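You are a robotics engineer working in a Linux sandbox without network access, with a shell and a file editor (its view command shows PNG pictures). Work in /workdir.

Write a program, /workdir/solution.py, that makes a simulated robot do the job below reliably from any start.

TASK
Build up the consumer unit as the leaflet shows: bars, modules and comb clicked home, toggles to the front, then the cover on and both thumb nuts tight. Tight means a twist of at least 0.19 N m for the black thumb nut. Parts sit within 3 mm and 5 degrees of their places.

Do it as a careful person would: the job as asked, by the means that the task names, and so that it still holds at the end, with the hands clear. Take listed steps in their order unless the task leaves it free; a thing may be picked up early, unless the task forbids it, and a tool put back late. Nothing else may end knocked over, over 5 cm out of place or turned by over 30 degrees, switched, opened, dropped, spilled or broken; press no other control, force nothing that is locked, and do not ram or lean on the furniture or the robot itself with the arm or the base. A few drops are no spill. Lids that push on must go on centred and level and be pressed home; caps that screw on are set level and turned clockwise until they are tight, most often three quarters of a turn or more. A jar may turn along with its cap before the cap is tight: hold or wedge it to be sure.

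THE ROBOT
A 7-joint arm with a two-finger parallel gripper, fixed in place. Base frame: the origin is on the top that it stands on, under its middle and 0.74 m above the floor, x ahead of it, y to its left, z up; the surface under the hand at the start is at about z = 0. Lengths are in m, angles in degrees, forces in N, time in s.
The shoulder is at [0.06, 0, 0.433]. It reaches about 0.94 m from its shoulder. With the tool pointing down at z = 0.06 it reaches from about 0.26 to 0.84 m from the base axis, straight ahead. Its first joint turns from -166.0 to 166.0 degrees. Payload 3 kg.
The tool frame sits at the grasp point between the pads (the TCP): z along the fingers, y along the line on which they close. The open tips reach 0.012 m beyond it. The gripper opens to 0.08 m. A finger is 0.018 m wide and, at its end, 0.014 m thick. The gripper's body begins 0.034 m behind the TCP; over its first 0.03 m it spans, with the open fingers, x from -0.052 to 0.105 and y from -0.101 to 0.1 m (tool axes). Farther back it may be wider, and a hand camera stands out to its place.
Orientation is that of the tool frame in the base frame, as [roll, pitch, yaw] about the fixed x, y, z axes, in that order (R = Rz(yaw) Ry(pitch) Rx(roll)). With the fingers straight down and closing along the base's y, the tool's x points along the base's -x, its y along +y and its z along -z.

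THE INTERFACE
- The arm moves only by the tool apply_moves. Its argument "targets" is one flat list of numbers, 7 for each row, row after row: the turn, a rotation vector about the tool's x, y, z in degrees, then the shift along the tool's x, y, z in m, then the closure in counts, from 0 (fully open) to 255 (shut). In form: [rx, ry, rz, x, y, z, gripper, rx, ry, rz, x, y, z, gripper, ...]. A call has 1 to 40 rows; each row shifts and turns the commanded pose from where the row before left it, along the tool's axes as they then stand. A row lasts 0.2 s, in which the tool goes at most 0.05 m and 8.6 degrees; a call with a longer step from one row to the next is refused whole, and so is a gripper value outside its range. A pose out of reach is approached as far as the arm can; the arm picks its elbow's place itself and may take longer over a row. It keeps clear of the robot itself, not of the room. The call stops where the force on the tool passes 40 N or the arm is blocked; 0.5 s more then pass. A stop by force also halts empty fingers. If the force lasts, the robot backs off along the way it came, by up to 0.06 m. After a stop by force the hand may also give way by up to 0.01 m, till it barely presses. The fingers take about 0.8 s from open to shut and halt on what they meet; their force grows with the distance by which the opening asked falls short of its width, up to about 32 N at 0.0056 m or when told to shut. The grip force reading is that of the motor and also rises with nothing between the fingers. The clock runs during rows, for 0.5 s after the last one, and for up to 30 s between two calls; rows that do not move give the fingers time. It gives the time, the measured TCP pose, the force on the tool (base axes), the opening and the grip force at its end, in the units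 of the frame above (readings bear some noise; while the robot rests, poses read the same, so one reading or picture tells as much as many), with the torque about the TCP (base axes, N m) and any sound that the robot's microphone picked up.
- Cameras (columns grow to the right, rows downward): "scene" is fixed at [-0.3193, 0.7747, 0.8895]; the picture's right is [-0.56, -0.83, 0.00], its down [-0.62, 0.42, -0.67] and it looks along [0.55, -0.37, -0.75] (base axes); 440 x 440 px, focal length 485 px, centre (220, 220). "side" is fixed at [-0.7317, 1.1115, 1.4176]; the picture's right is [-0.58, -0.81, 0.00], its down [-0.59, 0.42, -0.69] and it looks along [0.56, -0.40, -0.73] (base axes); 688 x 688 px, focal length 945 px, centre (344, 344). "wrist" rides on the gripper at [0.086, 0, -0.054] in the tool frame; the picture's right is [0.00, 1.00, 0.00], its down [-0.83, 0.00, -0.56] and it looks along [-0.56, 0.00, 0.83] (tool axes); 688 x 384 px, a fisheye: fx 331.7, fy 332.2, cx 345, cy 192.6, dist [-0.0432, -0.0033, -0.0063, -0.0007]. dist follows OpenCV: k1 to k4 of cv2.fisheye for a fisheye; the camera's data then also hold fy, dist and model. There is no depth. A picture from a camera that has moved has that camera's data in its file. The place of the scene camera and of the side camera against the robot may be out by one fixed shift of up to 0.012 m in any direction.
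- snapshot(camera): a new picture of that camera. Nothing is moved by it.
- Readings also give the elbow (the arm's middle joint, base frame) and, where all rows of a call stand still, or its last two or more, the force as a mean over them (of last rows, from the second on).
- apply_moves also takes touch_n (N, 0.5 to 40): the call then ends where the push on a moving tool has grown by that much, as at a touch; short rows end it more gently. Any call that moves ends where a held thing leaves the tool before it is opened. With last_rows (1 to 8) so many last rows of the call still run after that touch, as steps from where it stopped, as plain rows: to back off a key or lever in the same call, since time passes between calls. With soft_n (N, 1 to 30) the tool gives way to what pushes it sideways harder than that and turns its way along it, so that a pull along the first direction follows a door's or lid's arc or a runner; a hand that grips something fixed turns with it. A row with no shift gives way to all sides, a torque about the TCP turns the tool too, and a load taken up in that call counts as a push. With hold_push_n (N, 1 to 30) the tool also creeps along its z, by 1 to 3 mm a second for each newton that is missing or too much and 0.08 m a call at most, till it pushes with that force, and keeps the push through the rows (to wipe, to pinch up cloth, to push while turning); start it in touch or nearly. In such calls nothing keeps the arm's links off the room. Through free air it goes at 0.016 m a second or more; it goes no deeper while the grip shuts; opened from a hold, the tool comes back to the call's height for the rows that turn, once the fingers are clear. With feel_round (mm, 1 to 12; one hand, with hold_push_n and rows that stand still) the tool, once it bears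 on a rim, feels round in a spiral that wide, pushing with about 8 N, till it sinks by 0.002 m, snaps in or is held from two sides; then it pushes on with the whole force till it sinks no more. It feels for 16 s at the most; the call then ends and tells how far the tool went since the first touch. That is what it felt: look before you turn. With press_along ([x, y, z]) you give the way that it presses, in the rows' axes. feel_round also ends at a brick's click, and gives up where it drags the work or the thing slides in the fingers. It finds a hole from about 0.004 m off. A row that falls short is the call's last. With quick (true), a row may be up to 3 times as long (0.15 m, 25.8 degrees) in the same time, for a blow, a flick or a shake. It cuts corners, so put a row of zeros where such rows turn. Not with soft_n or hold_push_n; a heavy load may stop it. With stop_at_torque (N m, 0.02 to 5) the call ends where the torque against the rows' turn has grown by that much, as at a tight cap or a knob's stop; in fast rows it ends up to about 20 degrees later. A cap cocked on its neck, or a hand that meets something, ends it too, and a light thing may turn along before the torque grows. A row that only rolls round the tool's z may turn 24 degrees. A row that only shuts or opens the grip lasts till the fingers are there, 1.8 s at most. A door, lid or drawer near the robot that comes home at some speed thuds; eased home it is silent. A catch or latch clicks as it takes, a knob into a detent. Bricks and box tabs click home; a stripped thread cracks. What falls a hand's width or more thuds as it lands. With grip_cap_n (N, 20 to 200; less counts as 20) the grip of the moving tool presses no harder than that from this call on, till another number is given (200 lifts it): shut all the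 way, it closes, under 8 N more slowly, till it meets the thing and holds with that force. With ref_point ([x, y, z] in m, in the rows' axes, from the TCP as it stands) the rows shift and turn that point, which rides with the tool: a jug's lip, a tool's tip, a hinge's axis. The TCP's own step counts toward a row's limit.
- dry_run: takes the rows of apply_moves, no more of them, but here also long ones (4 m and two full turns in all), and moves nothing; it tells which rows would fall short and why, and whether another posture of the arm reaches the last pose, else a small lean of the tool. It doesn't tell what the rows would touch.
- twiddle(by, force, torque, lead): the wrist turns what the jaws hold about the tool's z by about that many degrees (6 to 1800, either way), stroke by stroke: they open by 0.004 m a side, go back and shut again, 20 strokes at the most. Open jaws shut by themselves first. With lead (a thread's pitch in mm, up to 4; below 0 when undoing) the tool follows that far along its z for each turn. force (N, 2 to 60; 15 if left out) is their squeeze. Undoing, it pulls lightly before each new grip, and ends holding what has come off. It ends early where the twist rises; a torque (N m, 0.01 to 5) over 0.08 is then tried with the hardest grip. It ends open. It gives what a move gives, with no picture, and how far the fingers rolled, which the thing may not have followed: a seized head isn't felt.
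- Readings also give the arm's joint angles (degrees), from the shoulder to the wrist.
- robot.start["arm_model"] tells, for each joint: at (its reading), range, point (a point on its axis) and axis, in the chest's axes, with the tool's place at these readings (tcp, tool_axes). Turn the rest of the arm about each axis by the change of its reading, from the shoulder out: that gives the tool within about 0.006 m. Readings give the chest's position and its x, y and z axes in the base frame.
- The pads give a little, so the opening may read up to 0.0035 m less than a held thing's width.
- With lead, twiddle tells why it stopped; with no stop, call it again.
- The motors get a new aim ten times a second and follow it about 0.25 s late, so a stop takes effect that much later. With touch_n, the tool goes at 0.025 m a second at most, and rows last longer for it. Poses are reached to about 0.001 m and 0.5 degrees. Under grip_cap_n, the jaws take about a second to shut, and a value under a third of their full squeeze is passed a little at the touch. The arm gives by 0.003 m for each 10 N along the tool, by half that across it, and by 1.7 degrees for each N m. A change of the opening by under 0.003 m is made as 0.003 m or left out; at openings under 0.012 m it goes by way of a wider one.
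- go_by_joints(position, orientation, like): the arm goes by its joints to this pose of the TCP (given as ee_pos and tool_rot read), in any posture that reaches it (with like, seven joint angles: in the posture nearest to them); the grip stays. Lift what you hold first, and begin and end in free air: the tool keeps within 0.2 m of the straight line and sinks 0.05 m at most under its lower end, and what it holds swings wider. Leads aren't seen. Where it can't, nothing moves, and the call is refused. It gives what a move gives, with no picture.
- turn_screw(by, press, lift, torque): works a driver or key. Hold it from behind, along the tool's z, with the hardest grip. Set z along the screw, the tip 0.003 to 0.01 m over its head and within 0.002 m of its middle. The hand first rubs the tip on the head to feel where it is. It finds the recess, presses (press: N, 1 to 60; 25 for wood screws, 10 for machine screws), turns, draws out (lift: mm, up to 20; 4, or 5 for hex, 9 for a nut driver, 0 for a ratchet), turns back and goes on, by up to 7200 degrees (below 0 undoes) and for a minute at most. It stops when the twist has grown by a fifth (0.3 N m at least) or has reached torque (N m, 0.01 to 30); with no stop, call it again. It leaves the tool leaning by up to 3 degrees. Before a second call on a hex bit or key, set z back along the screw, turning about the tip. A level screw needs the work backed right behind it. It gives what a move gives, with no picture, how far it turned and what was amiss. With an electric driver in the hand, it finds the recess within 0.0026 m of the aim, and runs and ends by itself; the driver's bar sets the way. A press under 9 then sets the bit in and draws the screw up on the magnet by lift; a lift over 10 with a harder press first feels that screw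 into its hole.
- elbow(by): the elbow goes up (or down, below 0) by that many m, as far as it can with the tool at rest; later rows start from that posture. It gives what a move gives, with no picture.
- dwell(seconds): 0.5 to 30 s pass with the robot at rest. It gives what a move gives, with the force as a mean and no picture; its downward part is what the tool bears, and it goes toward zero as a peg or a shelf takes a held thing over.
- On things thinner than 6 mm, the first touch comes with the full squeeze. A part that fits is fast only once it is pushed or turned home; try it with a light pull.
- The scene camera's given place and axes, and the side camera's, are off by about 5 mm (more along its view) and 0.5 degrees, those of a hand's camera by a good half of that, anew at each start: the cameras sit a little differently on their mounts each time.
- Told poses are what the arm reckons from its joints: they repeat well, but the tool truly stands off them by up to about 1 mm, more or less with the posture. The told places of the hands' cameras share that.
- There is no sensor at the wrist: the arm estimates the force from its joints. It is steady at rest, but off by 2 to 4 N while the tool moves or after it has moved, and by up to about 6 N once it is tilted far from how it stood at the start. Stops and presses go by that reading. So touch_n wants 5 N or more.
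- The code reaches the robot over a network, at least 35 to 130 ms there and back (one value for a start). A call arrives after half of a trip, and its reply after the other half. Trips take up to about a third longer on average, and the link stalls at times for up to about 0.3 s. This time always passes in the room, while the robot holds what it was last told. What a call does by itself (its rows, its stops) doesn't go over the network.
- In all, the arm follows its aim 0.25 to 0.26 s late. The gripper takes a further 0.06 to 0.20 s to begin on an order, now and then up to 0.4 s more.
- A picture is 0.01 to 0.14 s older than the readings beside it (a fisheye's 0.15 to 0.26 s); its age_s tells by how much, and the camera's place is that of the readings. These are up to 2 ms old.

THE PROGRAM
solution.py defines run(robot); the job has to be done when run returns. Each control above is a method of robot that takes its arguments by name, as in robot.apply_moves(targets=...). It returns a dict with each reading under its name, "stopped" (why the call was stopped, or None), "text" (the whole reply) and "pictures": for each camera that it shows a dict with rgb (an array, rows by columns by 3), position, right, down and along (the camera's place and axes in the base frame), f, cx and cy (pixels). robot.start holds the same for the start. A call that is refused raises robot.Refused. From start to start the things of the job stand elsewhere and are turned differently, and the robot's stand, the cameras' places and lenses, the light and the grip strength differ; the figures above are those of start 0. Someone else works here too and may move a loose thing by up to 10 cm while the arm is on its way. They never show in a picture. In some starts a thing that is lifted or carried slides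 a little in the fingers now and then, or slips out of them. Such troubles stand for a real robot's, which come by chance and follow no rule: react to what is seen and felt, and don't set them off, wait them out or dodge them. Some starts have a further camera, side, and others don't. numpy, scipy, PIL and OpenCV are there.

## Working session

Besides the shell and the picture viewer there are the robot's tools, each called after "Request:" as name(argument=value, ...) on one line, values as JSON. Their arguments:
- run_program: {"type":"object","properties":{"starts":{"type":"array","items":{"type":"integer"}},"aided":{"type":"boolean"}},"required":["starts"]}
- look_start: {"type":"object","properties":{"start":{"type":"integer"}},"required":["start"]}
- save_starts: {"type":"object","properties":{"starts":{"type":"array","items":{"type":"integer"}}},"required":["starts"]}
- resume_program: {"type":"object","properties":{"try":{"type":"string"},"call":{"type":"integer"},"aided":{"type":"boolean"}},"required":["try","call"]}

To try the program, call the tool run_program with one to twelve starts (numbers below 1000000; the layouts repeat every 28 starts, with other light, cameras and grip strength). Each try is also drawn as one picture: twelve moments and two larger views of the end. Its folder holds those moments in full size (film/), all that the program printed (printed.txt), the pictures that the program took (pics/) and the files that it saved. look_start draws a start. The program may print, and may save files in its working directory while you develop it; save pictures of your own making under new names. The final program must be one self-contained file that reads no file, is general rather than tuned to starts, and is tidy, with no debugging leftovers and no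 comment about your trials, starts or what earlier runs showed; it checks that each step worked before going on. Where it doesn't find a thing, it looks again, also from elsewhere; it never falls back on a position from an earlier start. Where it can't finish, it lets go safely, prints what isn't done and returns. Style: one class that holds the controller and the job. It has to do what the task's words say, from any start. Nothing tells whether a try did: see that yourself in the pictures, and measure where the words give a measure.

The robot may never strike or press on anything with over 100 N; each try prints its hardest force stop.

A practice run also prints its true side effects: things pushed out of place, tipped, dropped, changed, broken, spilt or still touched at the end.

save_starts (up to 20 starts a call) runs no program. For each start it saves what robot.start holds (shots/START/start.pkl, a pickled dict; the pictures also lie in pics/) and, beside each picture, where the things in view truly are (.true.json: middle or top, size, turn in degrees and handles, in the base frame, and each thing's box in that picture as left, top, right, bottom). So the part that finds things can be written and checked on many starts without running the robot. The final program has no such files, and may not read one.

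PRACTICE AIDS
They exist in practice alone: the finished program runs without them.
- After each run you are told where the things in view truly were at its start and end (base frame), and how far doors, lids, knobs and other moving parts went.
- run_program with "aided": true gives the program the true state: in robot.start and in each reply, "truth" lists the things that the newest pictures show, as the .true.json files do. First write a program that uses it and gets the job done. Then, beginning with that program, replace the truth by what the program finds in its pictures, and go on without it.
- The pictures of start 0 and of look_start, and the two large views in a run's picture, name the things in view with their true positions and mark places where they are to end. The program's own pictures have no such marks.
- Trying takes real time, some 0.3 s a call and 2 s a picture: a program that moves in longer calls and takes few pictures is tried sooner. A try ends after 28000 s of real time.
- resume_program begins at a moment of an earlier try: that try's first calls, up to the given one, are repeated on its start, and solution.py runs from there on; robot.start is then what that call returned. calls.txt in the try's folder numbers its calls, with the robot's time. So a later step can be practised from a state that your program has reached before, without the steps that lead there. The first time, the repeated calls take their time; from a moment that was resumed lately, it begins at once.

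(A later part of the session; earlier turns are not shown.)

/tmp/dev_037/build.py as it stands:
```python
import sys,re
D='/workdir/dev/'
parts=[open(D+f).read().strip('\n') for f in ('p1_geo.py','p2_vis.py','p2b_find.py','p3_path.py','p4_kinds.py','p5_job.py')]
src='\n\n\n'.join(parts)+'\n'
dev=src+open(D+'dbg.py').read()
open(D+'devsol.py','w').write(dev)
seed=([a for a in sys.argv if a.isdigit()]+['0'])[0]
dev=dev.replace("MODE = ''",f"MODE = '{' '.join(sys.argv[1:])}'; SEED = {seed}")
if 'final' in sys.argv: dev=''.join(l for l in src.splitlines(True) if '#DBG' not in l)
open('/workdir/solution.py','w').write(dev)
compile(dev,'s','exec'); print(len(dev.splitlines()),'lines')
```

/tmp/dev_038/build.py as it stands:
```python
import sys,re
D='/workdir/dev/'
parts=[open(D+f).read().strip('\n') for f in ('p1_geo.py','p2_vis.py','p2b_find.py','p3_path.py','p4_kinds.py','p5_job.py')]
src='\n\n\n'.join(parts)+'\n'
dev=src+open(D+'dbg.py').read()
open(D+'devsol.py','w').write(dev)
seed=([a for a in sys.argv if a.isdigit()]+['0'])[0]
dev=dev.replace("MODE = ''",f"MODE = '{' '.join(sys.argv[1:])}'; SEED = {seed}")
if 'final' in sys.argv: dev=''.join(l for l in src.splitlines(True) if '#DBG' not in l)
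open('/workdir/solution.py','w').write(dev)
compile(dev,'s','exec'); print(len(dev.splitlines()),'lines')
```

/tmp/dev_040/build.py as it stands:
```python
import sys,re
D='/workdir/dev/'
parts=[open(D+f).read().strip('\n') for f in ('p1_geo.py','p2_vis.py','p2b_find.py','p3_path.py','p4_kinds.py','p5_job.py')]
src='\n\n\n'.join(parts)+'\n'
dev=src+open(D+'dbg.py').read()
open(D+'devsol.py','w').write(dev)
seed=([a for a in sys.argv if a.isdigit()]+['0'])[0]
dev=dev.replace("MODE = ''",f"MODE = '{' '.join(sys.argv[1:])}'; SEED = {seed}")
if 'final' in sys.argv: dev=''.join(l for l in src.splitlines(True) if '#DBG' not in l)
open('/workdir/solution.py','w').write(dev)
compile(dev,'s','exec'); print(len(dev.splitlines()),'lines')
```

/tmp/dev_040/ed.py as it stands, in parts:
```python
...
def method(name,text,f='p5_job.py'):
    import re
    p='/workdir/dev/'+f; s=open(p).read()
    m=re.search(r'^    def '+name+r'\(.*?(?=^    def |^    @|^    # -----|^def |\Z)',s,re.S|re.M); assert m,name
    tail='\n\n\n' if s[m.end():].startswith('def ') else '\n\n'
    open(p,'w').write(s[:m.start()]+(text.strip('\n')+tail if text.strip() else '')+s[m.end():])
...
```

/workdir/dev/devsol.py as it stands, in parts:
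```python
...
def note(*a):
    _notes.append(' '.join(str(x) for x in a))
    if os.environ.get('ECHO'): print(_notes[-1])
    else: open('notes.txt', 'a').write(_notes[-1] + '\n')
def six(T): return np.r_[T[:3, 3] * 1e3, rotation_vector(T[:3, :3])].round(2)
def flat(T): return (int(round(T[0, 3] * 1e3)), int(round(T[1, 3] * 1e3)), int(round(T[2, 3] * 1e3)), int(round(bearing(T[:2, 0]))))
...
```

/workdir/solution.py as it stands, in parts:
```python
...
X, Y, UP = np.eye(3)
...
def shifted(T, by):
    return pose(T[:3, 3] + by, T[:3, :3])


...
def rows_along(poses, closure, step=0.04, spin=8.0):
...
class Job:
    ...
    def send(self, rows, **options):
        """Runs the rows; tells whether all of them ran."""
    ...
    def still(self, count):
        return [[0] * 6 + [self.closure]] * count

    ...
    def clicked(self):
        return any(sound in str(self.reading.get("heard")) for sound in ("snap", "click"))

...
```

```bash
cd /workdir && ls runs | tail -30; grep -h "lowered\|pressed\|stopped" runs/042_start7005/notes.txt | head -60
```

```text
035_start64
035_start65
035_start66
035_start68
036_start10
036_start56
037_start66
037_start69
037_start70
037_start72
037_start74
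038_start102
038_start71
038_start75
038_start94
038_start97
039_start70
039_start72
040_start1001
040_start2005
040_start3007
040_start4012
040_start5035
041_start5600
041_start6024
041_start7005
041_start8014
041_start9000
042_start7005
043_start7005
   lowered [ 0.15  0.1   1.88  0.21 -0.18  0.22] [1.2, -1.1, 0.3] None
   lowered [ 0.35 -0.01  0.68  0.21 -0.18  0.12] [1.0, -0.2, 0.0] snap
   lowered [ 0.4  -0.46  1.89 -0.14 -0.93 -0.12] [1.9, -1.0, 0.0] None
   lowered [ 0.02 -0.21  0.6  -0.34 -1.03 -0.12] [1.4, -1.4, -0.6] snap
   lowered [-0.9   0.8   6.69 -0.    0.04  0.01] [0.6, 0.1, -2.7] None
   lowered [-1.51  0.89 -0.31 -0.11  0.24  0.01] [-4.8, -4.3, 20.6] snap
   lowered [-0.28  0.3   6.75  0.03  0.1   0.02] [1.2, -0.1, -0.6] None
   lowered [-0.86 -0.32 -0.15 -0.16 -0.01  0.03] [2.3, 0.9, -3.3] snap
   lowered [-0.71  0.28  3.92 -0.27  0.83 -0.06] [1.1, -0.3, -0.5] None
   lowered [-0.8   0.28 -0.08 -0.27  0.73 -0.07] [1.2, -0.1, 1.0] snap
   lowered [-0.22  0.36  3.32 -0.22  0.11 -0.21] [1.5, 0.7, -2.3] None
   lowered [-0.21  0.17 -0.19 -0.01 -0.09 -0.21] [-4.0, -1.5, 17.7] snap
   lowered [-0.32  0.37  3.78 -0.07 -0.04  0.09] [0.8, -0.9, -0.3] None
   lowered [-0.41  0.37 -0.22  0.03 -0.14  0.09] [-1.1, -4.7, 20.1] snap
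   lowered [-0.48  0.46  4.32 -0.02  0.19  0.24] [0.5, 0.0, 0.8] None
   lowered [-0.47  0.25  0.13 -0.22 -0.01  0.34] [-4.1, -5.0, 19.3] snap
   lowered [-0.38  0.81  4.8  -0.01 -0.07 -0.  ] [2.2, 0.2, 1.6] None
   lowered [-0.28  0.61  0.1  -0.11 -0.07 -0.  ] [2.5, -0.1, 0.5] snap
   lowered [ 0.4   0.83  4.42  0.24  0.5  -0.1 ] [-1.0, 0.5, 1.6] None
   lowered [-0.5   1.04 -0.48  0.24  0.5  -0.1 ] [-6.1, -0.6, 24.2] snap
   lowered [-0.55  0.77  4.    0.04  0.03  0.08] [1.1, 1.2, 2.1] None
   stopped: stopped in row 11: the force on the tool passed its limit at 62 N (the readings are from after the stop); the  [0.0, 1.0, 1.0]
   lowered [-0.46  0.48 -0.8   0.24  0.03  0.09] [0.0, 1.0, 1.0] snap
   lowered [-0.01  0.76  0.8  -0.39 -0.23  0.02] [0.4, 0.2, 3.5] None
   lowered [ 0.15 -0.54 -1.2  -0.39 -0.03  0.02] [0.3, 0.4, 0.7] snap
   lowered [ 0.47  0.04  0.61  0.13 -0.31  0.09] [0.7, 0.4, -1.8] None
   lowered [ 0.86 -0.07  0.7   0.43  0.09 -0.01] [1.0, 1.3, -2.1] None
   lowered [-0.42 -0.27 13.4   0.26  0.44  0.19] [0.8, 0.7, -0.4] None
   stopped: stopped in row 6: it sank and bears again, or is held from two sides; the commanded pose is now the measured o [1.2, 0.6, 0.1]
   felt [-1.71  0.96  6.62  0.06  0.34  0.19] stopped in row 6: it sank and bears again, or is held from two sides; the commanded pose is now the measured one [1.2, 0.6, 0.1]
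   lowered [-0.26 -0.31 13.38 -0.06  0.09 -0.2 ] [0.8, -0.3, -1.1] None
   stopped: stopped in row 6: it sank and bears again, or is held from two sides; the commanded pose is now the measured o [1.7, -0.9, -1.2]
   felt [-1.67  0.41  6.38 -0.04 -0.22 -0.3 ] stopped in row 6: it sank and bears again, or is held from two sides; the commanded pose is now the measured one [1.7, -0.9, -1.2]
```

```bash
cd /workdir && grep -H -o "passed its limit at [0-9]* N" runs/*/notes.txt | awk -F'[/ ]' '{print $2, $(NF-1)}' | sort -k2 -n -r | head -40; echo; grep -l "passed its limit" runs/*/notes.txt | wc -l; ls runs/*/notes.txt | wc -l; cat runs/043_start7005/printed.txt | head -60
```

```text
033_start23 162
033_start23 91
033_start23 71
033_start23 64
042_start7005 62
037_start66 57
033_start23 51
033_start23 49
038_start102 48
025_start33 43
033_start33 42
035_start68 40
033_start23 40
032_start27 40
031_start27 40
030_start24 40
030_start17 40
029_start48 40
027_start47 40
025_start31 40
018_start2 40

15
105
[0.3616, 0.1956, 0.0896] [1.1, 1.2, 2.1]
0.5 0.0896 [1.7, 1.2, 1.4]  
1.0 0.0896 [1.1, 1.2, 3.8]  
1.5 0.0893 [0.7, 0.9, 6.0]  
2.0 0.0893 [0.4, 1.1, 6.2]  
2.5 0.0893 [0.6, 1.1, 6.2]  
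3.0 0.0892 [0.1, 0.7, 9.7]  
3.5 0.0892 [0.2, 0.7, 9.6]  
4.0 0.0891 [1.6, 0.8, 12.5]  
4.5 0.0891 [1.6, 0.6, 12.5]  
5.0 0.0889 [-0.1, 0.2, 16.2]  
5.5 0.0889 [0.0, 0.0, 16.1]  
6.0 0.0872 [-0.9, -0.1, 13.4]  
6.5 0.0872 [-0.2, 0.3, 14.0]  
7.0 0.087 [-0.1, 0.1, 16.3]  
7.5 0.087 [-0.3, 0.0, 16.6]  
8.0 0.0846 [-0.7, -0.3, 13.4] snap 
8.5 0.0845 [-1.4, -0.3, 13.4]  
9.0 0.0845 [-1.7, -0.6, 17.5]  
9.5 0.0845 [-1.3, -0.8, 17.1]  
10.0 0.0845 [-2.2, -0.5, 16.3]  
10.5 0.0845 [-3.0, -1.5, 20.0]  
11.0 0.0845 [-2.0, -1.4, 19.8]  
11.5 0.0845 [-2.3, -1.9, 23.4]  
12.0 0.0845 [-3.2, -1.4, 22.5]  
```

```bash
cd /workdir && grep -n -B6 -A3 "limit at \(162\|91\)" runs/033_start23/notes.txt | cut -c1-200; echo ----; grep -n -B4 -A2 "limit at 57" runs/037_start66/notes.txt | cut -c1-200;  echo ----; grep -n -B4 -A2 "limit at 48" runs/038_start102/notes.txt | cut -c1-200; ls runs | grep -i "start23\|start51"
```

```text
1392-  search unit [(0.03, (-99, -10, 0, 164), 0, 0), (0.02, (-102, -14, 0, -5), 0, 0), (0.02, (-93, -23, 0, 7), 0, 0)]
1393-SETBACK the unit is nowhere to be seen
1394-== ('cover', (0, 0, 30.5)) 3 6169.9 [-80.5, -20.6, -21.2, 159.2, -11.2, 40.8, -161.9]
1395-   call 2523 cpu 1701
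1396-   [pic 718 ]
1397-   in hand [-0.15 -0.3   0.2   0.39 -0.12  0.18] 0.13 0.13
1398:   stopped: stopped in row 4: the force on the tool passed its limit at 162 N (the readings are from after the stop); the  [-2.5, 3.1, 2.8]
1399-SETBACK the hand stopped 44 mm and 1 degrees short
1400-== ('cover', (0, 0, 30.5)) 4 6191.2 [-25.9, 16.1, 22.6, 158.3, -30.5, 12.9, 25.9]
1401-   call 2529 cpu 1704
--
1430-   stopped: stopped in row 4: the force on the tool passed its limit at 40 N (the readings are from after the stop); the c [2.1, 2.5, -3.9]
1431-SETBACK the hand stopped 48 mm and 1 degrees short
1432-SKIP the cover could not be fitted
1433-   [pic 724 ]
1434-   in hand [-2.25  0.26 -1.5  -0.21 24.81  0.02] 0.15 0.15
1435-   heard pop, pop
1436:   stopped: stopped in row 5: the force on the tool passed its limit at 91 N (the readings are from after the stop); the c [1.4, 4.8, 3.9]
1437-== ('thumb nut', (-150, 0, 74.8)) 0 6261.7 [-5.0, 7.3, 4.1, 140.3, 30.0, 69.2, 24.7]
1438-   call 2564 cpu 1720
1439-SETBACK the hand cannot get at the thumb nut
----
503-   lowered [-0.12  0.08  5.83  0.29 -0.04 -0.28] [0.4, 0.8, 0.5] None
504-   stopped: stopped in row 6: it sank and bears again, or is held from two sides; the commanded pose is now the measured o [0.9, 0.1, 4.3]
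505-   felt [ 0.9  -0.25  5.63  0.39  0.15 -0.78] stopped in row 6: it sank and bears again, or is held from two sides; the commanded pose is now the measured one [0.9, 0.1, 4.3]
506-   rolled 157.32679490429993 [   1.07   -0.41    4.83    1.46    0.69 -158.08] None [2.7, 0.6, 8.7]
507:   twiddle the force on the tool passed its limit at 57 N (the readings are from after the stop); the commanded pose is now the measured one 810.0 [ 0.41 -0.92 12.4 ] [178.89   0.     0.1 ] 0.036 
508-   twiddle None 900.0 [-0.69  0.48 14.4 ] [-91.18  -0.4    0.01] 0.0382 [-12.3, 25.5, 18.9, 165.6, 41.2, -12.9, 58.5]
509-   twiddle the twist at the wrist rose to the torque asked for 320.0 [-1.59  0.08 14.8 ] [-4.49 -0.01 -0.1 ] 0.0384 [-4.1, 23.6, 2.1, 168.7, 4.0, -12.4, 1.4]
----
179-   in hand [ 0.29 -0.13 -0.1  -0.11 -0.18 -0.15] 0.83 
180-   error [ 0.4   0.13 -0.02 -0.02 -0.24 -0.08] 0.46 unit [-0.06 -0.29  0.09 -0.1  -0.01 -0.02]
181-   lowered [ 0.19  0.64  4.48 -0.02 -0.24 -0.08] [-0.1, 0.0, 1.4] None
182-   heard snap
183:   stopped: stopped in row 12: the force on the tool passed its limit at 48 N (the readings are from after the stop); the  [-1.4, 0.1, 1.4]
184-   lowered [-0.01  0.76 -0.52  0.18 -0.23 -0.08] [-1.4, 0.1, 1.4] snap
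185-   [pic 52 ]
029_start51
030_start23
033_start23
```

```bash
cd /workdir && sed -n 66,180p dev/p5_job.py
```

```text
    def bodies(self, *without):
        """What stands on the table, as (shape, pose); the robot's own stand comes first."""
        bodies = [(STAND, np.eye(4))]
        for thing in self.things:
            if thing.known and not any(thing is other for other in without + (self.held,)):
                bodies.append((thing.shape, thing.T))
                if thing.name == "leaflet":
                    bodies.append((LEAFLET_FOOT, thing.T @ pose(axes=turn(30, X))))
        return bodies

    def loose_things(self):
        return [thing for thing in self.things if thing.kind.grips and thing.known]

    def small_parts(self):
        return [thing for thing in self.loose_things() if thing is not self.cover]

    def load(self, gap=None):
        """What moves with the tool, as (shape, pose in the tool frame)."""
        hand = [(hand_shape(round(self.gap if gap is None else gap, 3)), np.eye(4))]
        return hand + [(self.held.shape, self.held.in_hand)] if self.held else hand

    def wrist_room(self, T):
        """How far the wrist stays from the leaflet, the one thing that stands as high, at a tool pose."""
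        if not self.leaflet.known:
            return 1.0
        wrist = apply(inv(self.leaflet.T), [SHOULDER + wrist_at(T)])
        return gap_to_shape(self.leaflet.shape, wrist, 1.0) - WRIST_RADIUS

    def reaches(self, T):
        return within_reach(T) and self.wrist_room(T) > 0

    def route(self, goal):
        """The lowest clear way to a pose, as a list of legs."""
        start, load, bodies = self.tool, self.load(), self.bodies()
        needed = min(room(load, T, bodies, 0.015) for T in (start, goal)) - 0.002
        at_wrist = min(0, self.wrist_room(start), self.wrist_room(goal)) - 0.01
        near = norm((goal - start)[:2, 3]) < 0.05 and difference(start, goal)[1] < 30
        for extra in [None] * int(near) + [0.0, 0.025, 0.07, 0.14, 0.22]:
            if extra is None:
                legs = [line(start, goal)]
            else:
                a, b = (lifted(load, T, TRAVEL_HEIGHT + extra) for T in (start, goal))
                over = [eased(T) for T in arc(a, b)]
                legs = [list(leg) for leg in np.array_split(over, len(over) // 16 + 1)]
                legs[0] = line(start, a) + line(a, eased(a)) + legs[0]
                if not alike_poses(over[-1], goal, 0.001, 1):
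                    legs.append(line(over[-1], b) + line(b, goal))
            if all(room(load, T, bodies, 0.015) >= needed and self.wrist_room(T) >= at_wrist
                   for leg in legs for T in leg):
                return legs
        raise Stuck("there is no clear way for the hand")

    def raise_elbow(self):
        """Brings the elbow back on top; left alone it swings out sideways as the arm turns."""
        side = turn(bearing(wrist_at(self.tool))) @ Y
        if abs((self.reading["elbow"] - SHOULDER) @ side) > 0.035:
            self.reading = self.robot.elbow(by=0.3)
            self.check_hold()

    def move(self, goal):
        """Goes to a pose through free air, slowly where that leads down among the things."""
        self.raise_elbow()
        for leg in self.route(goal):
            low = room(self.load(), leg[-1], [], 1.0) < 0.95 * TRAVEL_HEIGHT
            self.follow(leg, 0.012 if low else 0.04)
            self.raise_elbow()

    def can_follow(self, poses):
        rows = rows_along([self.tool] + poses, self.closure, 0.2, 45)
        reply = self.robot.dry_run(targets=np.ravel(rows[:40]).tolist())
        note("   dry:", reply["text"][:300].replace("\n", " | ")) if reply.get("would fall short") else 0  #DBG
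        return not reply.get("would fall short")

    def rise(self, height):
        """Goes up out of the things to a height, as far as the arm can."""
        if self.tool[2, 3] < 0.13:
            way = self.way_out(self.tool, self.load(), self.bodies(), 0) or [shifted(self.tool, 0.1 * UP)]
            self.send(rows_along([self.tool] + way, self.closure, 0.02))
        top = eased(shifted(self.tool, max(0, height - self.tool[2, 3]) * UP))
        self.send(rows_along([self.tool, top], self.closure, 0.025))

    def straighten_arm(self):
        """Brings the arm back to its plain posture when the elbow or the wrist has wound up."""
        for radius, height, by_joints in ((0.45, 0.25, False), (0.45, 0.38, True), (0.55, 0.45, True)):
            joints = self.reading["joint angles"]
            if abs(joints[2]) < 60 and abs(joints[4]) < 90:
                return
            self.rise(0.17)
            _, azimuth, _, heading, _, _ = to_polar(self.tool)
            azimuth, heading = np.clip(azimuth, -80, 80), np.clip(heading, -90, 180)
            T = from_polar(radius, azimuth, height, heading)
            note("straightening", joints, self.reading["joint angles"], flat(self.tool))  #DBG
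            with suppress(Stuck):
                self.move(T)
            if by_joints:
                with suppress(self.robot.Refused):
                    self.reading = self.robot.go_by_joints(
                        position=T[:3, 3].tolist(), like=[azimuth, -10, 0, 140, 0, 50, -heading],
                        orientation=Rotation.from_matrix(T[:3, :3]).as_euler("xyz", degrees=True).tolist())
                self.check_hold()
            note("straightened", self.reading["joint angles"], self.reading["stopped"])  #DBG

    # ------------------------------------------------------------ seeing

    def photograph(self):
        """A picture from the hand camera, and the bodies that ride with the hand in it."""
        picture = self.robot.snapshot(camera="wrist")["pictures"]["wrist"]
        return picture, [(shape, self.tool @ T) for shape, T in self.load(self.gap + 0.002)]

    def look(self):
        picture, hand = self.photograph()
        return make_view(picture, self.wood, self.mount, hand)

    def survey(self):
```

```bash
cd /workdir && sed -n 180,376p dev/p5_job.py; sed -n 1370,1398p runs/033_start23/notes.txt | cut -c1-180
```

```text
    def survey(self):
        """Pictures of the whole table."""
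        shots = []
        for azimuth, heading in SURVEY:
            self.straighten_arm()
            self.move(from_polar(0.47, azimuth, 0.36, heading))
            shots.append(self.photograph())
        self.wood = table_colour([picture for picture, _ in shots])
        return [make_view(picture, self.wood, self.mount, hand) for picture, hand in shots]

    def look_round(self, place):
        """Pictures of the table round a place, from three sides."""
        radius, azimuth = to_polar(pose(place))[:2]
        views = []
        for heading in (-90, 0, 90) if radius > 0.35 else (-90, 90, 170):
            aim = place - 0.07 * turn(azimuth + heading) @ X
            reach, turned = to_polar(pose(aim))[:2]
            self.straighten_arm()
            self.move(from_polar(np.clip(reach, 0.37, 0.62), np.clip(turned, -100, 100), 0.31, heading))
            views.append(self.look())
        return views

    def candidates(self, thing, views, region, rest, starts):
        """Poses of a thing in a rest that suit the colours, as (score, pose, rest)."""
        key = thing.name, len(thing.shape.paint)
        if key not in self.looks:
            self.looks[key] = make_looks(thing.shape)
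        looks, level = self.looks[key], rest is not ASKEW
        poses = likely_poses(looks, thing.kind.key, views, region, rest.T)
        if thing.T is not None and rest is thing.rest:
            starts = starts + [thing.T]
        for _, T in poses[:1]:
            axes = T[:3, :3].T if not level else [UP] * (len(thing.kind.turns) == 1)
            starts = starts + [reversed_pose(thing.shape, T, axis) for axis in axes]
        poses += [climb(looks, T, views, 0.003, level) for T in starts]
        return [(score, T, rest) for score, T in poses]

    def credit(self, thing, T, others):
        """How credible a fallen thing's pose is (0 to 1): not its twin's, not afloat, nor sunk into anything heavy."""
        if any(shape is thing.shape and norm(middle(shape, T) - middle(shape, U)) < 0.014 for shape, U in others):
            return 0
        alone = [(thing.shape, np.eye(4))]
        afloat = max(0, room(alone, T, others))
        sunk = min(0, room(alone, T, self.bodies(thing, *self.small_parts())))
        return 1 / (1 + (afloat / 0.008) ** 2 + (sunk / 0.003) ** 2)

    def match_in_seat(self, thing, views):
        """How well a thing shows in its place in the unit, as (merit, pose, rest)."""
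        seat = self.unit.T @ thing.goal
        T, quality, _ = settle(thing.shape, shifted(seat, 0.002 * UP), views, self.bodies(thing), (1, 1, 3, 1, 1, 1))
        upon = shifted(seat, max(0, (T - seat)[2, 3]) * UP)
        return quality * (quality > thing.kind.certain and alike_poses(T, upon, 0.003, 8)), upon, ASKEW

    def search(self, thing, views, region, fallen, besides=()):
        """The best match for a thing in a region, besides some poses, as (merit, pose, rest)."""
        others, fits = self.bodies(thing) + [(thing.shape, T) for T in besides], [(0, None, None)]
        for rests in [thing.kind.rests, [ASKEW]][:1 + bool(thing.kind.grips)] if fallen else [[thing.rest]]:
            level, tried = rests[0] is not ASKEW, []
            starts, spread = ([], (5, 5, 0, 0, 0, 4)) if level else ([T for _, T, _ in fits[1:]], (6, 6, 6, 8, 8, 8))
            for view in views:
                hide(view, others, not level)
            found = [one for rest in rests for one in self.candidates(thing, views, region, rest, starts)]
            found.sort(key=lambda one: -one[0])
            for score, T, rest in found:
                if score > 0.5 * found[0][0] and not any(alike(thing, T, other, 0.004, 8) for other in tried):
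                    tried.append(T)
                    T, quality, visible = settle(thing.shape, T, views, others, spread)
                    if fallen and thing.kind.grips:
                        quality *= self.credit(thing, T, others) * min(1, 2 * visible) * (1 if level else 0.9)
                    fits.append((quality * np.sqrt(score), T, rest))
        if fallen and thing.goal is not None:
            fits.append(self.match_in_seat(thing, views))
        note("  search", thing.name, [(round(float(f[0]), 2), flat(f[1]), round(np.degrees(np.arccos(np.clip(f[1][2, 2], -1, 1)))), f[2].rank) for f in sorted(fits[1:], key=lambda f: -f[0])[:3]])  #DBG
        merit, T, rest = max(fits, key=lambda fit: fit[0])
        if thing is self.unit and merit and thing.T is not None and T[:3, 0] @ thing.T[:3, 0] < 0:
            T = reversed_pose(thing.shape, T)  # its front and back look much alike
        return merit, T, rest

    def locate(self, thing, views, reach=None, fallen=False, sure=SURE):
        """Updates a thing's pose, within reach of where it was or anywhere.  Gives the merit, 0 if it does not show."""
        region = TABLE if reach is None else middle(thing.shape, thing.T)[:2] + [[-reach], [reach]]
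        merit, T, rest = self.search(thing, views, region, fallen)
        if merit < sure:
            return 0
        if thing.kind.round:
            T[:3, :3] = upright(T[:3, 2]).T
        thing.T, thing.rest, thing.known = T, rest, True
        return merit

    def find_again(self, thing):
        """Looks for a thing in any pose: round its last place, and if in doubt on the whole table."""
        sightings, last = [], thing.T
        for everywhere in (last is None, True):
            if everywhere:
                merit, T, rest = self.search(thing, self.survey(), TABLE, True, [T for _, T, _, _ in sightings])
                if not merit:
                    break
                thing.T, thing.rest = T, rest
            thing.known = False
            views = self.look_round(middle(thing.shape, thing.T))
            if self.unit.known and clearance(thing.shape, thing.T, [(self.unit.shape, self.unit.T)], 0.1) < 0.1:
                self.locate(self.unit, views, 0.12, sure=3 * SURE)
            merit = self.locate(thing, views, 0.2, fallen=True)
            if merit:
                sightings.append((merit * (0.9 if everywhere else 1), thing.T, thing.rest, views))
            if merit > thing.kind.certain:
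                break
        if not sightings:
            thing.T, thing.known = last, thing is self.unit and last is not None  # the hand keeps clear of the unit
            raise RuntimeError(f"the {thing.name} is nowhere to be seen")
        thing.known = True
        _, thing.T, thing.rest, thing.views = max(sightings, key=lambda sighting: sighting[0])
        self.check_neighbours(thing, thing.views)

    def is_gone(self, thing, views):
        """Whether the views show a thing's place without it."""
        match, visible = colour_match(thing.shape, thing.T, views, self.bodies(thing))
        note("  gone", thing.name, round(match, 2), round(visible, 2)) if visible > 0.6 and match < 0.15 else 0  #DBG
        return visible > 0.6 and match < 0.15

    def check_neighbours(self, thing, views):
        """Follows a thing's neighbours where they were nudged, and looks for those that are gone."""
        place = middle(thing.shape, thing.T)
        for other in self.loose_things():
            if other is thing or norm(middle(other.shape, other.T) - place) > 0.15:
                continue
            if self.is_gone(other, views):
                with suppress(RuntimeError):
                    self.find_again(other)
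            elif len(views) > 1 and other.rest is not ASKEW:
                self.locate(other, views, 0.05, sure=2 * SURE)

    def find_leaflet(self, views):
        """Finds the leaflet behind the unit.  Only its edges tell where its ends are."""
        leaflet = self.leaflet
        leaflet.T = self.unit.T @ shifted(leaflet.rest.T, 0.25 * Y)
        leaflet.known = bool(self.locate(leaflet, views, 0.25))
        fits = [settle(leaflet.shape, leaflet.T @ pose(x * X), views, self.bodies(leaflet), (12, 12, 0, 0, 0, 3))
                for x in np.linspace(-0.15, 0.15, 11)]
        leaflet.T = max(fits, key=lambda fit: fit[1])[0]

    def find_everything(self):
        """Finds the things, and learns from the unit how the camera sits on its mount."""
        views = self.survey()
        if not self.locate(self.unit, views):
            self.find_again(self.unit)
        self.unit.T = max(self.unit.T, reversed_pose(self.unit.shape, self.unit.T),
                          key=lambda T: paint_share(views, PAINT["label"], apply(T, LABEL)).mean())
        self.locate(self.cover, views)
        self.find_leaflet(views)
        close = []
        for x, y, heading in ROUND_THE_UNIT:
            T = self.unit.T @ tool_down([x, y, 0.16], heading)
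            if within_reach(T) and room(self.load(), T, self.bodies()) > 0.015:
                self.straighten_arm()
                with suppress(Stuck):
                    self.move(T)
                close.append(self.look())
        self.unit.T, support = fit_edges(self.unit.shape, self.unit.T, close, self.bodies(self.unit),
                                         (10, 10, 0, 0, 0, 3), (7, 5, 3, 2, 1.5, 1, 0.8), calibrate=True)
        if support < 0.25:
            raise RuntimeError("the unit does not match its pictures")
        self.mount = inv(close[0].told) @ close[0].T
        note("mount", six(self.mount), "unit", flat(self.unit.T), round(support, 2), len(close))  #DBG
        for view in views:
            view.T, view.masks = view.told @ self.mount, {}
        self.find_leaflet(views)
        for thing in [thing for thing in self.things
                      if thing.kind.grips and self.locate(thing, views + close) < 0.75 * thing.kind.certain]:
            with suppress(RuntimeError):
                self.find_again(thing)
        self.map_table(views)

    def map_table(self, views):
        """Notes the places within easy reach, each with its distance from the table's edge and from clutter."""
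        grid = np.stack(np.meshgrid(*(np.arange(lo, hi, 0.01) for lo, hi in TABLE.T), [0]), -1)[:, :, 0]
        for view in views:
            hide(view, self.bodies(), behind=True)
        wood = cv2.medianBlur(np.uint8(100 * paint_share(views, PAINT["wood"], grid)), 7)
        inland = cv2.distanceTransform(np.uint8(wood > 68), cv2.DIST_L2, 5) / 100
        self.spots = [(spot, width) for spot, width in zip(grid[::4, ::4].reshape(-1, 3), inland[::4, ::4].flat)
                      if width > 0.06 and 0.3 < norm((spot - SHOULDER)[:2]) < 0.62]

    def review(self, thing):
        """Takes a close look at a thing and its neighbours; tells whether it is still there."""
        view, place = self.look(), middle(thing.shape, thing.T)
        if thing.views:
            there = (not self.is_gone(thing, [view]) and self.locate(thing, [view] + thing.views, 0.06, fallen=True)
                     and norm(middle(thing.shape, thing.T) - place) < 0.015)
        else:
            there = self.locate(thing, [view], 0.06, sure=2 * SURE)
        if there:
            self.check_neighbours(thing, [view])
        return there

    # ------------------------------------------------------------ planning

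   [pic 700 ]
   [pic 701 ]
   [pic 702 ]
  search unit [(0.04, (513, -264, 0, 76), 0, 0), (0.04, (513, -266, 0, -96), 0, 0), (0.04, (452, -37, 0, -134), 0, 0)]
   [pic 703 ]
   [pic 704 ]
   [pic 705 ]
   [pic 706 ]
   [pic 707 ]
   [pic 708 ]
   [pic 709 ]
straightening [-34.1, -15.9, -60.0, 138.6, -17.7, 50.7, -76.8] [-34.1, -15.9, -60.1, 138.6, -17.7, 50.7, -76.7] (19, -468, 360, 175)
straightened [-35.3, 3.6, -44.1, 146.8, 4.9, 30.8, -93.6] None
   [pic 710 ]
   [pic 711 ]
   [pic 712 ]
   [pic 713 ]
   [pic 714 ]
  search unit [(0.12, (-98, -23, 0, -180), 0, 0), (0.07, (-103, -23, 0, -5), 0, 0), (0.04, (-80, -26, 0, 11), 0, 0)]
   [pic 715 ]
   [pic 716 ]
   [pic 717 ]
  search unit [(0.03, (-99, -10, 0, 164), 0, 0), (0.02, (-102, -14, 0, -5), 0, 0), (0.02, (-93, -23, 0, 7), 0, 0)]
SETBACK the unit is nowhere to be seen
== ('cover', (0, 0, 30.5)) 3 6169.9 [-80.5, -20.6, -21.2, 159.2, -11.2, 40.8, -161.9]
   call 2523 cpu 1701
   [pic 718 ]
   in hand [-0.15 -0.3   0.2   0.39 -0.12  0.18] 0.13 0.13
   stopped: stopped in row 4: the force on the tool passed its limit at 162 N (the readings are from after the stop); the  [-2.5, 3.1, 2.8]
```

```bash
cd /workdir && sed -n 514,592p dev/p5_job.py; grep -n "def rows_along" -A22 dev/p3_path.py; cat dev/ed.py; grep -h "pressed" runs/03[4-9]*/notes.txt | head -30
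```

```text
    def approach(self, thing, goal):
        """Brings the open hand over a thing and takes a close look; gives the plan for taking it."""
        above = None
        for _ in range(7):
            plan = self.plan(thing, goal)
            if plan is None:
                raise Blocked(f"the hand cannot get at the {thing.name}")
            self.aim = plan.T
            if above is not None and alike_poses(above, plan.above, 0.012, 16):
                return plan
            self.closure, above = closure_for(plan.gap), plan.above
            if not alike_poses(self.tool, above, 0.04, 30):
                self.move(plan.top)
            self.follow([above])
            if not self.review(thing):
                self.find_again(thing)
                above = None
        raise RuntimeError(f"the {thing.name} does not stay in sight")

    def grasp(self, thing, goal):
        plan, self.in_doubt = self.approach(thing, goal), thing
        self.set_gap(plan.gap)
        self.follow(plan.way_down, 0.015, touch_n=12)
        self.set_gap(0)
        if abs(self.gap - plan.width) > 0.004:
            raise RuntimeError(f"the fingers closed to {self.gap * 1000:.0f} mm on the {thing.name}")
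        thing.in_hand, thing.width, self.held = inv(self.tool) @ thing.T, self.gap, thing
        thing.in_hand[1, 3], thing.views, self.aim = (inv(plan.T) @ thing.T)[1, 3], [], None
        return plan

    def take(self, thing, goal):
        plan = self.grasp(thing, goal)
        self.follow(plan.way_up, 0.025)
        self.straighten_arm()
        return plan

    def look_in_hand(self):
        """Measures how the held thing sits between the pads, where it may have slid or swung; gives the view."""
        thing, tool, view, fits = self.held, self.tool, self.look(), []
        view.hand.pop()
        for angle, x, z in product((0, -15, 15, -30, 30), (0, -0.008, 0.008), (0, 0.005, 0.01)):
            start = tool @ pose([x, 0, z], turn(angle, Y)) @ thing.in_hand
            T, quality, _ = settle(thing.shape, start, [view], self.bodies(), (4, 0.5, 4, 1, 6, 1), tool)
            unmoved = alike_poses(T, tool @ thing.in_hand, 0.002, 2.5)
            fits.append((quality + 0.05 * unmoved, unmoved, T))
            quality, unmoved, thing.T = max(fits, key=lambda fit: fit[0])
            if len(fits) >= 3 and unmoved and quality > 0.55:
                break
        note("   in hand", six(thing.in_hand @ inv(inv(tool) @ thing.T)), round(quality, 2), round(fits[0][0], 2) if len(fits) > 3 else "")  #DBG
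        thing.in_hand = inv(tool) @ thing.T
        view.hand.append((thing.shape, thing.T))
        return view

    def let_go(self):
        """Takes the push off, opens the fingers and lifts them clear."""
        give = 0.0003 * self.reading["wrist_force"][2]
        if give > 0.002:
            self.send(rows_along([self.tool, shifted(self.tool, (give - 0.001) * UP)], self.closure))
        self.held = None
        self.set_gap(self.gap + 0.012)
        self.follow([shifted(self.tool, 0.05 * UP)], 0.025)

    def put_down(self, stage):
        """Stands the held thing on the table, to be taken anew."""
        thing = self.held
        self.aim = stage.T @ inv(thing.in_hand)
        self.move(shifted(self.aim, 0.03 * UP))
        self.look_in_hand()
        T = stage.T @ inv(thing.in_hand)
        T = lifted(self.load(), T if alike_poses(T, self.aim, 0.02, 15) else self.aim, 0)
        self.follow([shifted(T, 0.01 * UP)], 0.015)
        self.send(rows_along([self.tool, shifted(T, -0.002 * UP)], self.closure, 0.002), touch_n=6)
        self.let_go()
        thing.T, thing.rest, self.aim = stage.T, stage.rest, None
        thing.stages.append(stage.frame)

    def set_aside(self, thing):
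        """Moves a thing to a place with room round it."""
        self.put_down(self.take(thing, None).stage)
58:def rows_along(poses, closure, step=0.04, spin=8.0):
59-    rows = []
60-    for A, B in zip(poses, poses[1:]):
61-        rotation, shift = rotation_vector(A[:3, :3].T @ B[:3, :3]), B[:3, 3] - A[:3, 3]
62-        n = int(max(1, np.ceil(norm(shift) / step), np.ceil(norm(rotation) / spin)))
63-        rows += [[*rotation / n, *shift / n @ A[:3, :3] @ turn(i / n, rotation), closure] for i in range(n)]
64-    return rows
65-
66-
67-def closure_for(gap):
68-    return int(np.clip(255 * (1 - gap / 0.08), 0, 255))
69-
70-
71-def between(A, B, share):
72-    rotation = rotation_vector(A[:3, :3].T @ B[:3, :3])
73-    return pose(A[:3, 3] + share * (B - A)[:3, 3], A[:3, :3] @ turn(share, rotation))
74-
75-
76-def line(A, B, step=0.03):
77-    distance, angle = difference(A, B)
78-    count = int(np.ceil(max(distance / step, angle / 8) - 1e-6))
79-    return [between(A, B, i / count) for i in range(1, count + 1)] or [B]
80-
def sub(f,a,b):
    p='/workdir/dev/'+f; s=open(p).read()
    assert s.count(a)==1,(f,s.count(a),a[:60]); open(p,'w').write(s.replace(a,b))
def method(name,text,f='p5_job.py'):
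    import re
    p='/workdir/dev/'+f; s=open(p).read()
    m=re.search(r'^    def '+name+r'\(.*?(?=^    def |^    @|^    # -----|^def |\Z)',s,re.S|re.M); assert m,name
    tail='\n\n\n' if s[m.end():].startswith('def ') else '\n\n'
    open(p,'w').write(s[:m.start()]+(text.strip('\n')+tail if text.strip() else '')+s[m.end():])
def func(f,name,text):
    import re
    p='/workdir/dev/'+f; s=open(p).read()
    m=re.search(r'^def '+name+r'\(.*?(?=^[A-Za-z#@]|\Z)',s[:],re.S|re.M)
    m=re.search(r'^def '+name+r'\(.*?\n(?=^[A-Za-z#@]|\Z)',s,re.S|re.M); assert m,name
    open(p,'w').write(s[:m.start()]+(text.strip('\n')+'\n\n\n' if text.strip() else '')+s[m.end():])
   pressed {} (542, 90, 46, -136) [-10.4, -3.8, 29.2] snap
   pressed {} (456, 6, 46, -136) [-9.4, -0.4, 32.0] None
   pressed {'feel_round': 2} (451, 4, 47, -137) [-0.9, -0.3, 1.1] None
   pressed {} (518, 151, 85, -136) [-11.3, -4.2, 29.7] None
   pressed {'feel_round': 2} (518, 150, 84, -135) [6.9, 1.8, 6.2] None
   pressed {} (469, 102, 85, -137) [-5.7, -3.2, 30.8] None
   pressed {'feel_round': 2} (470, 96, 85, -139) [-0.9, -1.0, -0.4] None
   pressed {} (455, 83, 86, -138) [-7.8, -2.4, 30.5] None
   pressed {'feel_round': 2} (455, 83, 86, -139) [1.0, 1.8, 10.3] None
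   pressed {} (410, 43, 86, -138) [-5.5, -2.6, 32.9] None
   pressed {'feel_round': 2} (411, 40, 86, -140) [0.2, -2.6, 1.1] None
   pressed {} (396, 27, 85, -139) [-3.2, -2.8, 30.0] None
   pressed {'feel_round': 2} (394, 26, 85, -139) [0.1, -0.6, 0.2] None
   pressed {} (399, 355, 46, -95) [-10.6, -8.8, 29.8] None
   pressed {'feel_round': 2} (392, 353, 45, -97) [2.1, -8.1, 12.2] None
   pressed {} (392, 353, 47, -96) [-10.3, -10.0, 29.0] None
   pressed {'feel_round': 2} (390, 348, 46, -100) [7.3, 2.7, 9.1] None
   pressed {} (318, 277, 85, -99) [-5.9, -7.0, 29.9] None
   pressed {'feel_round': 2} (317, 276, 85, -100) [4.3, -2.2, 12.5] None
   pressed {} (314, 258, 85, -99) [-9.4, -6.3, 32.2] None
   pressed {'feel_round': 2} (315, 257, 85, -99) [-0.2, -1.0, 2.5] None
   pressed {} (309, 218, 84, -99) [-7.0, -2.8, 30.7] None
   pressed {'feel_round': 2} (309, 218, 84, -98) [1.2, -1.9, 8.5] None
   pressed {} (305, 199, 88, -99) [-8.1, -0.1, 30.2] None
   pressed {'feel_round': 2} (306, 196, 88, -98) [-1.2, -1.2, 2.8] None
   pressed {} (265, 284, 70, 171) [-3.5, -7.8, 29.8] None
   pressed {'feel_round': 2} (267, 282, 70, 172) [-1.9, -0.6, -0.4] None
   pressed (305, 257, 68, -1) [-7.4, -4.1, 33.5] snap
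```

```bash
cd /workdir && python3 - <<'E'
exec(open('dev/ed.py').read())
method('press','''
    def press(self, target):
        """Presses on the held thing, a little harder each time; tells whether it clicked."""
        for _ in np.arange(-0.008, (self.held.T - target)[2, 3], 0.001):
            if self.clicked() or self.reading["wrist_force"][2] > 26:
                break
            self.send(rows_along([self.tool, shifted(self.tool, -0.001 * UP)], self.closure))
        note("   crept", six(inv(target) @ self.held.T), self.reading["wrist_force"], self.reading.get("heard"))  #DBG
        if not self.clicked():
            self.send(self.still(8), hold_push_n=30)
            note("   pressed", flat(self.tool), self.reading["wrist_force"], self.reading.get("heard"))  #DBG
        return self.clicked()
''')
E
python3 dev/build.py && wc -l solution.py
```

```text
1928 lines
1928 solution.py
```

Request:
run_program(starts=[7005,4012,102,1001])

```text
start 7005: the program ran to its end; ended at 1230 s after 606 calls; force stops 1, the hardest at 41 N; side effects: none; picture: runs/044_start7005/film.png
truly, at the start (base frame, m): consumer unit middle [0.359, 0.295, 0.045], turned -90.0 degrees; white front cover middle [0.496, -0.069, 0.031], turned -2.0 degrees; main isolator middle [0.353, 0.527, 0.037], turned -93.0 degrees; trip module middle [0.377, 0.598, 0.037], turned -86.0 degrees; blue breaker middle [0.204, 0.517, 0.037], turned -87.0 degrees; blue breaker middle [0.115, 0.644, 0.037], turned -96.0 degrees; yellow breaker middle [0.236, 0.561, 0.037], turned -97.0 degrees; green breaker middle [0.262, 0.622, 0.037], turned -91.0 degrees; yellow breaker middle [0.17, 0.7, 0.037], turned -111.0 degrees; green breaker middle [0.422, 0.671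, 0.037], turned -76.0 degrees; blank module middle [0.494, 0.724, 0.033], turned -96.0 degrees; blue neutral bar middle [0.231, 0.375, 0.013], turned -93.0 degrees; green earth bar middle [0.163, 0.388, 0.013], turned -75.0 degrees; orange busbar comb middle [0.194, 0.178, 0.02], turned -101.0 degrees; black thumb nut middle [0.257, 0.029, 0.008], turned -110.0 degrees; black thumb nut middle [0.393, 0.05, 0.008], turned -77.0 degrees
truly, at the end (base frame, m): consumer unit middle [0.36, 0.295, 0.045], turned -90.0 degrees; white front cover middle [0.362, 0.295, 0.062], turned 90.0 degrees; main isolator middle [0.36, 0.385, 0.062], turned -90.0 degrees; trip module middle [0.36, 0.346, 0.062], turned -90.0 degrees; blue breaker middle [0.361, 0.315, 0.062], turned -90.0 degrees; blue breaker middle [0.361, 0.295, 0.062], turned -90.0 degrees; yellow breaker middle [0.361, 0.275, 0.062], turned -90.0 degrees; green breaker middle [0.361, 0.255, 0.062], turned -90.0 degrees; yellow breaker middle [0.361, 0.235, 0.062], turned -90.0 degrees; green breaker middle [0.361, 0.215, 0.062], turned -90.0 degrees; blank module middle [0.361, 0.195, 0.058], turned -90.0 degrees; blue neutral bar middle [0.42, 0.355, 0.043], turned -90.0 degrees; green earth bar middle [0.421, 0.235, 0.043], turned -90.0 degrees; orange busbar comb middle [0.314, 0.275, 0.05], turned -90.0 degrees; black thumb nut middle [0.36, 0.445, 0.083], turned -147.0 degrees; black thumb nut middle [0.361, 0.145, 0.083], turned -54.0 degrees
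Setback: the fingers closed to 0 mm on the thumb nut.
The consumer unit is built up.
time 1229.7 calls 606 cpu 139 MB 365

start 4012: the program ran to its end; ended at 1157 s after 567 calls; force stops 1, the hardest at 40 N; side effects: none; picture: runs/044_start4012/film.png
truly, at the start (base frame, m): consumer unit middle [0.472, -0.038, 0.045], turned -133.0 degrees; white front cover middle [0.182, -0.304, 0.031], turned -50.0 degrees; main isolator middle [0.657, 0.106, 0.037], turned -127.0 degrees; trip module middle [0.746, 0.103, 0.037], turned -132.0 degrees; blue breaker middle [0.494, 0.246, 0.037], turned -155.0 degrees; blue breaker middle [0.512, 0.311, 0.037], turned -140.0 degrees; yellow breaker middle [0.589, 0.238, 0.037], turned -136.0 degrees; green breaker middle [0.628, 0.298, 0.037], turned -113.0 degrees; yellow breaker middle [0.684, 0.183, 0.037], turned -139.0 degrees; green breaker middle [0.752, 0.194, 0.037], turned -146.0 degrees; blank module middle [0.727, 0.333, 0.033], turned -115.0 degrees; blue neutral bar middle [0.387, 0.222, 0.013], turned -157.0 degrees; green earth bar middle [0.372, 0.131, 0.013], turned -140.0 degrees; orange busbar comb middle [0.274, 0.029, 0.02], turned -114.0 degrees; black thumb nut middle [0.267, -0.178, 0.008], turned -172.0 degrees; black thumb nut middle [0.343, -0.221, 0.008], turned -121.0 degrees
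truly, at the end (base frame, m): consumer unit middle [0.472, -0.038, 0.045], turned -132.0 degrees; white front cover middle [0.472, -0.038, 0.062], turned 48.0 degrees; main isolator middle [0.533, 0.029, 0.062], turned -132.0 degrees; trip module middle [0.506, -0.001, 0.062], turned -132.0 degrees; blue breaker middle [0.472, -0.038, 0.062], turned -132.0 degrees; blue breaker middle [0.486, -0.024, 0.062], turned -132.0 degrees; yellow breaker middle [0.459, -0.053, 0.062], turned -132.0 degrees; green breaker middle [0.445, -0.068, 0.062], turned -132.0 degrees; yellow breaker middle [0.432, -0.083, 0.062], turned -132.0 degrees; green breaker middle [0.418, -0.098, 0.062], turned -132.0 degrees; blank module middle [0.405, -0.112, 0.058], turned -132.0 degrees; blue neutral bar middle [0.557, -0.034, 0.043], turned -132.0 degrees; green earth bar middle [0.476, -0.123, 0.043], turned -132.0 degrees; orange busbar comb middle [0.424, -0.021, 0.05], turned -132.0 degrees; black thumb nut middle [0.371, -0.149, 0.083], turned -155.0 degrees; black thumb nut middle [0.573, 0.073, 0.083], turned -104.0 degrees
The consumer unit is built up.
time 1157.4 calls 567 cpu 114 MB 340

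start 102: the program ran to its end; ended at 1172 s after 582 calls; force stops 1, the hardest at 40 N; side effects: none; picture: runs/044_start102/film.png
truly, at the start (base frame, m): consumer unit middle [0.358, 0.277, 0.045], turned -90.0 degrees; white front cover middle [0.319, -0.108, 0.031], turned 1.0 degrees; main isolator middle [0.376, 0.529, 0.037], turned -99.0 degrees; trip module middle [0.361, 0.606, 0.037], turned -84.0 degrees; blue breaker middle [0.264, 0.51, 0.037], turned -104.0 degrees; blue breaker middle [0.138, 0.622, 0.037], turned -101.0 degrees; yellow breaker middle [0.135, 0.554, 0.037], turned -74.0 degrees; green breaker middle [0.243, 0.612, 0.037], turned -68.0 degrees; yellow breaker middle [0.196, 0.698, 0.037], turned -122.0 degrees; green breaker middle [0.303, 0.668, 0.037], turned -100.0 degrees; blank module middle [0.445, 0.726, 0.033], turned -112.0 degrees; blue neutral bar middle [0.125, 0.33, 0.013], turned -126.0 degrees; green earth bar middle [0.232, 0.417, 0.013], turned -87.0 degrees; orange busbar comb middle [0.213, 0.212, 0.02], turned -91.0 degrees; black thumb nut middle [0.191, 0.062, 0.008], turned -100.0 degrees; black thumb nut middle [0.386, 0.033, 0.008], turned -73.0 degrees
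truly, at the end (base frame, m): consumer unit middle [0.357, 0.276, 0.045], turned -90.0 degrees; white front cover middle [0.358, 0.277, 0.062], turned 90.0 degrees; main isolator middle [0.358, 0.367, 0.062], turned -90.0 degrees; trip module middle [0.358, 0.327, 0.062], turned -90.0 degrees; blue breaker middle [0.358, 0.296, 0.062], turned -90.0 degrees; blue breaker middle [0.358, 0.276, 0.062], turned -90.0 degrees; yellow breaker middle [0.357, 0.256, 0.062], turned -90.0 degrees; green breaker middle [0.358, 0.236, 0.062], turned -90.0 degrees; yellow breaker middle [0.358, 0.216, 0.062], turned -90.0 degrees; green breaker middle [0.358, 0.196, 0.062], turned -90.0 degrees; blank module middle [0.358, 0.176, 0.058], turned -90.0 degrees; blue neutral bar middle [0.418, 0.336, 0.043], turned -90.0 degrees; green earth bar middle [0.417, 0.216, 0.043], turned -90.0 degrees; orange busbar comb middle [0.311, 0.256, 0.05], turned -90.0 degrees; black thumb nut middle [0.358, 0.426, 0.083], turned 174.0 degrees; black thumb nut middle [0.357, 0.126, 0.083], turned -77.0 degrees
The consumer unit is built up.
time 1172.3 calls 582 cpu 117 MB 341

start 1001: the program ran to its end; ended at 1801 s after 726 calls; force stops 3, the hardest at 67 N; side effects: none; picture: runs/044_start1001/film.png
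truly, at the start (base frame, m): consumer unit middle [0.472, -0.042, 0.045], turned -137.0 degrees; white front cover middle [0.195, -0.283, 0.031], turned -44.0 degrees; main isolator middle [0.652, 0.098, 0.037], turned -140.0 degrees; trip module middle [0.679, 0.189, 0.037], turned -122.0 degrees; blue breaker middle [0.552, 0.19, 0.037], turned -135.0 degrees; blue breaker middle [0.667, 0.298, 0.037], turned -129.0 degrees; yellow breaker middle [0.576, 0.239, 0.037], turned -133.0 degrees; green breaker middle [0.575, 0.311, 0.037], turned -121.0 degrees; yellow breaker middle [0.791, 0.304, 0.037], turned -117.0 degrees; green breaker middle [0.793, 0.148, 0.037], turned -122.0 degrees; blank module middle [0.768, 0.246, 0.033], turned -147.0 degrees; blue neutral bar middle [0.326, 0.184, 0.013], turned -128.0 degrees; green earth bar middle [0.416, 0.146, 0.013], turned -141.0 degrees; orange busbar comb middle [0.209, 0.015, 0.02], turned -111.0 degrees; black thumb nut middle [0.182, -0.103, 0.008], turned -115.0 degrees; black thumb nut middle [0.31, -0.207, 0.008], turned -104.0 degrees
truly, at the end (base frame, m): consumer unit middle [0.471, -0.041, 0.045], turned -137.0 degrees; white front cover middle [0.472, -0.042, 0.062], turned 43.0 degrees; main isolator middle [0.537, 0.021, 0.062], turned -137.0 degrees; trip module middle [0.508, -0.006, 0.062], turned -137.0 degrees; blue breaker middle [0.486, -0.028, 0.062], turned -137.0 degrees; blue breaker middle [0.472, -0.041, 0.062], turned -137.0 degrees; yellow breaker middle [0.457, -0.055, 0.062], turned -137.0 degrees; green breaker middle [0.442, -0.068, 0.062], turned -137.0 degrees; yellow breaker middle [0.427, -0.082, 0.062], turned -137.0 degrees; green breaker middle [0.413, -0.096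, 0.062], turned -137.0 degrees; blank module middle [0.399, -0.109, 0.058], turned -137.0 degrees; blue neutral bar middle [0.556, -0.044, 0.043], turned -137.0 degrees; green earth bar middle [0.468, -0.126, 0.043], turned -137.0 degrees; orange busbar comb middle [0.425, -0.02, 0.05], turned -137.0 degrees; black thumb nut middle [0.581, 0.062, 0.083], turned 164.0 degrees; black thumb nut middle [0.362, -0.143, 0.083], turned -117.0 degrees
The consumer unit is built up.
time 1801.2 calls 726 cpu 410 MB 581
```

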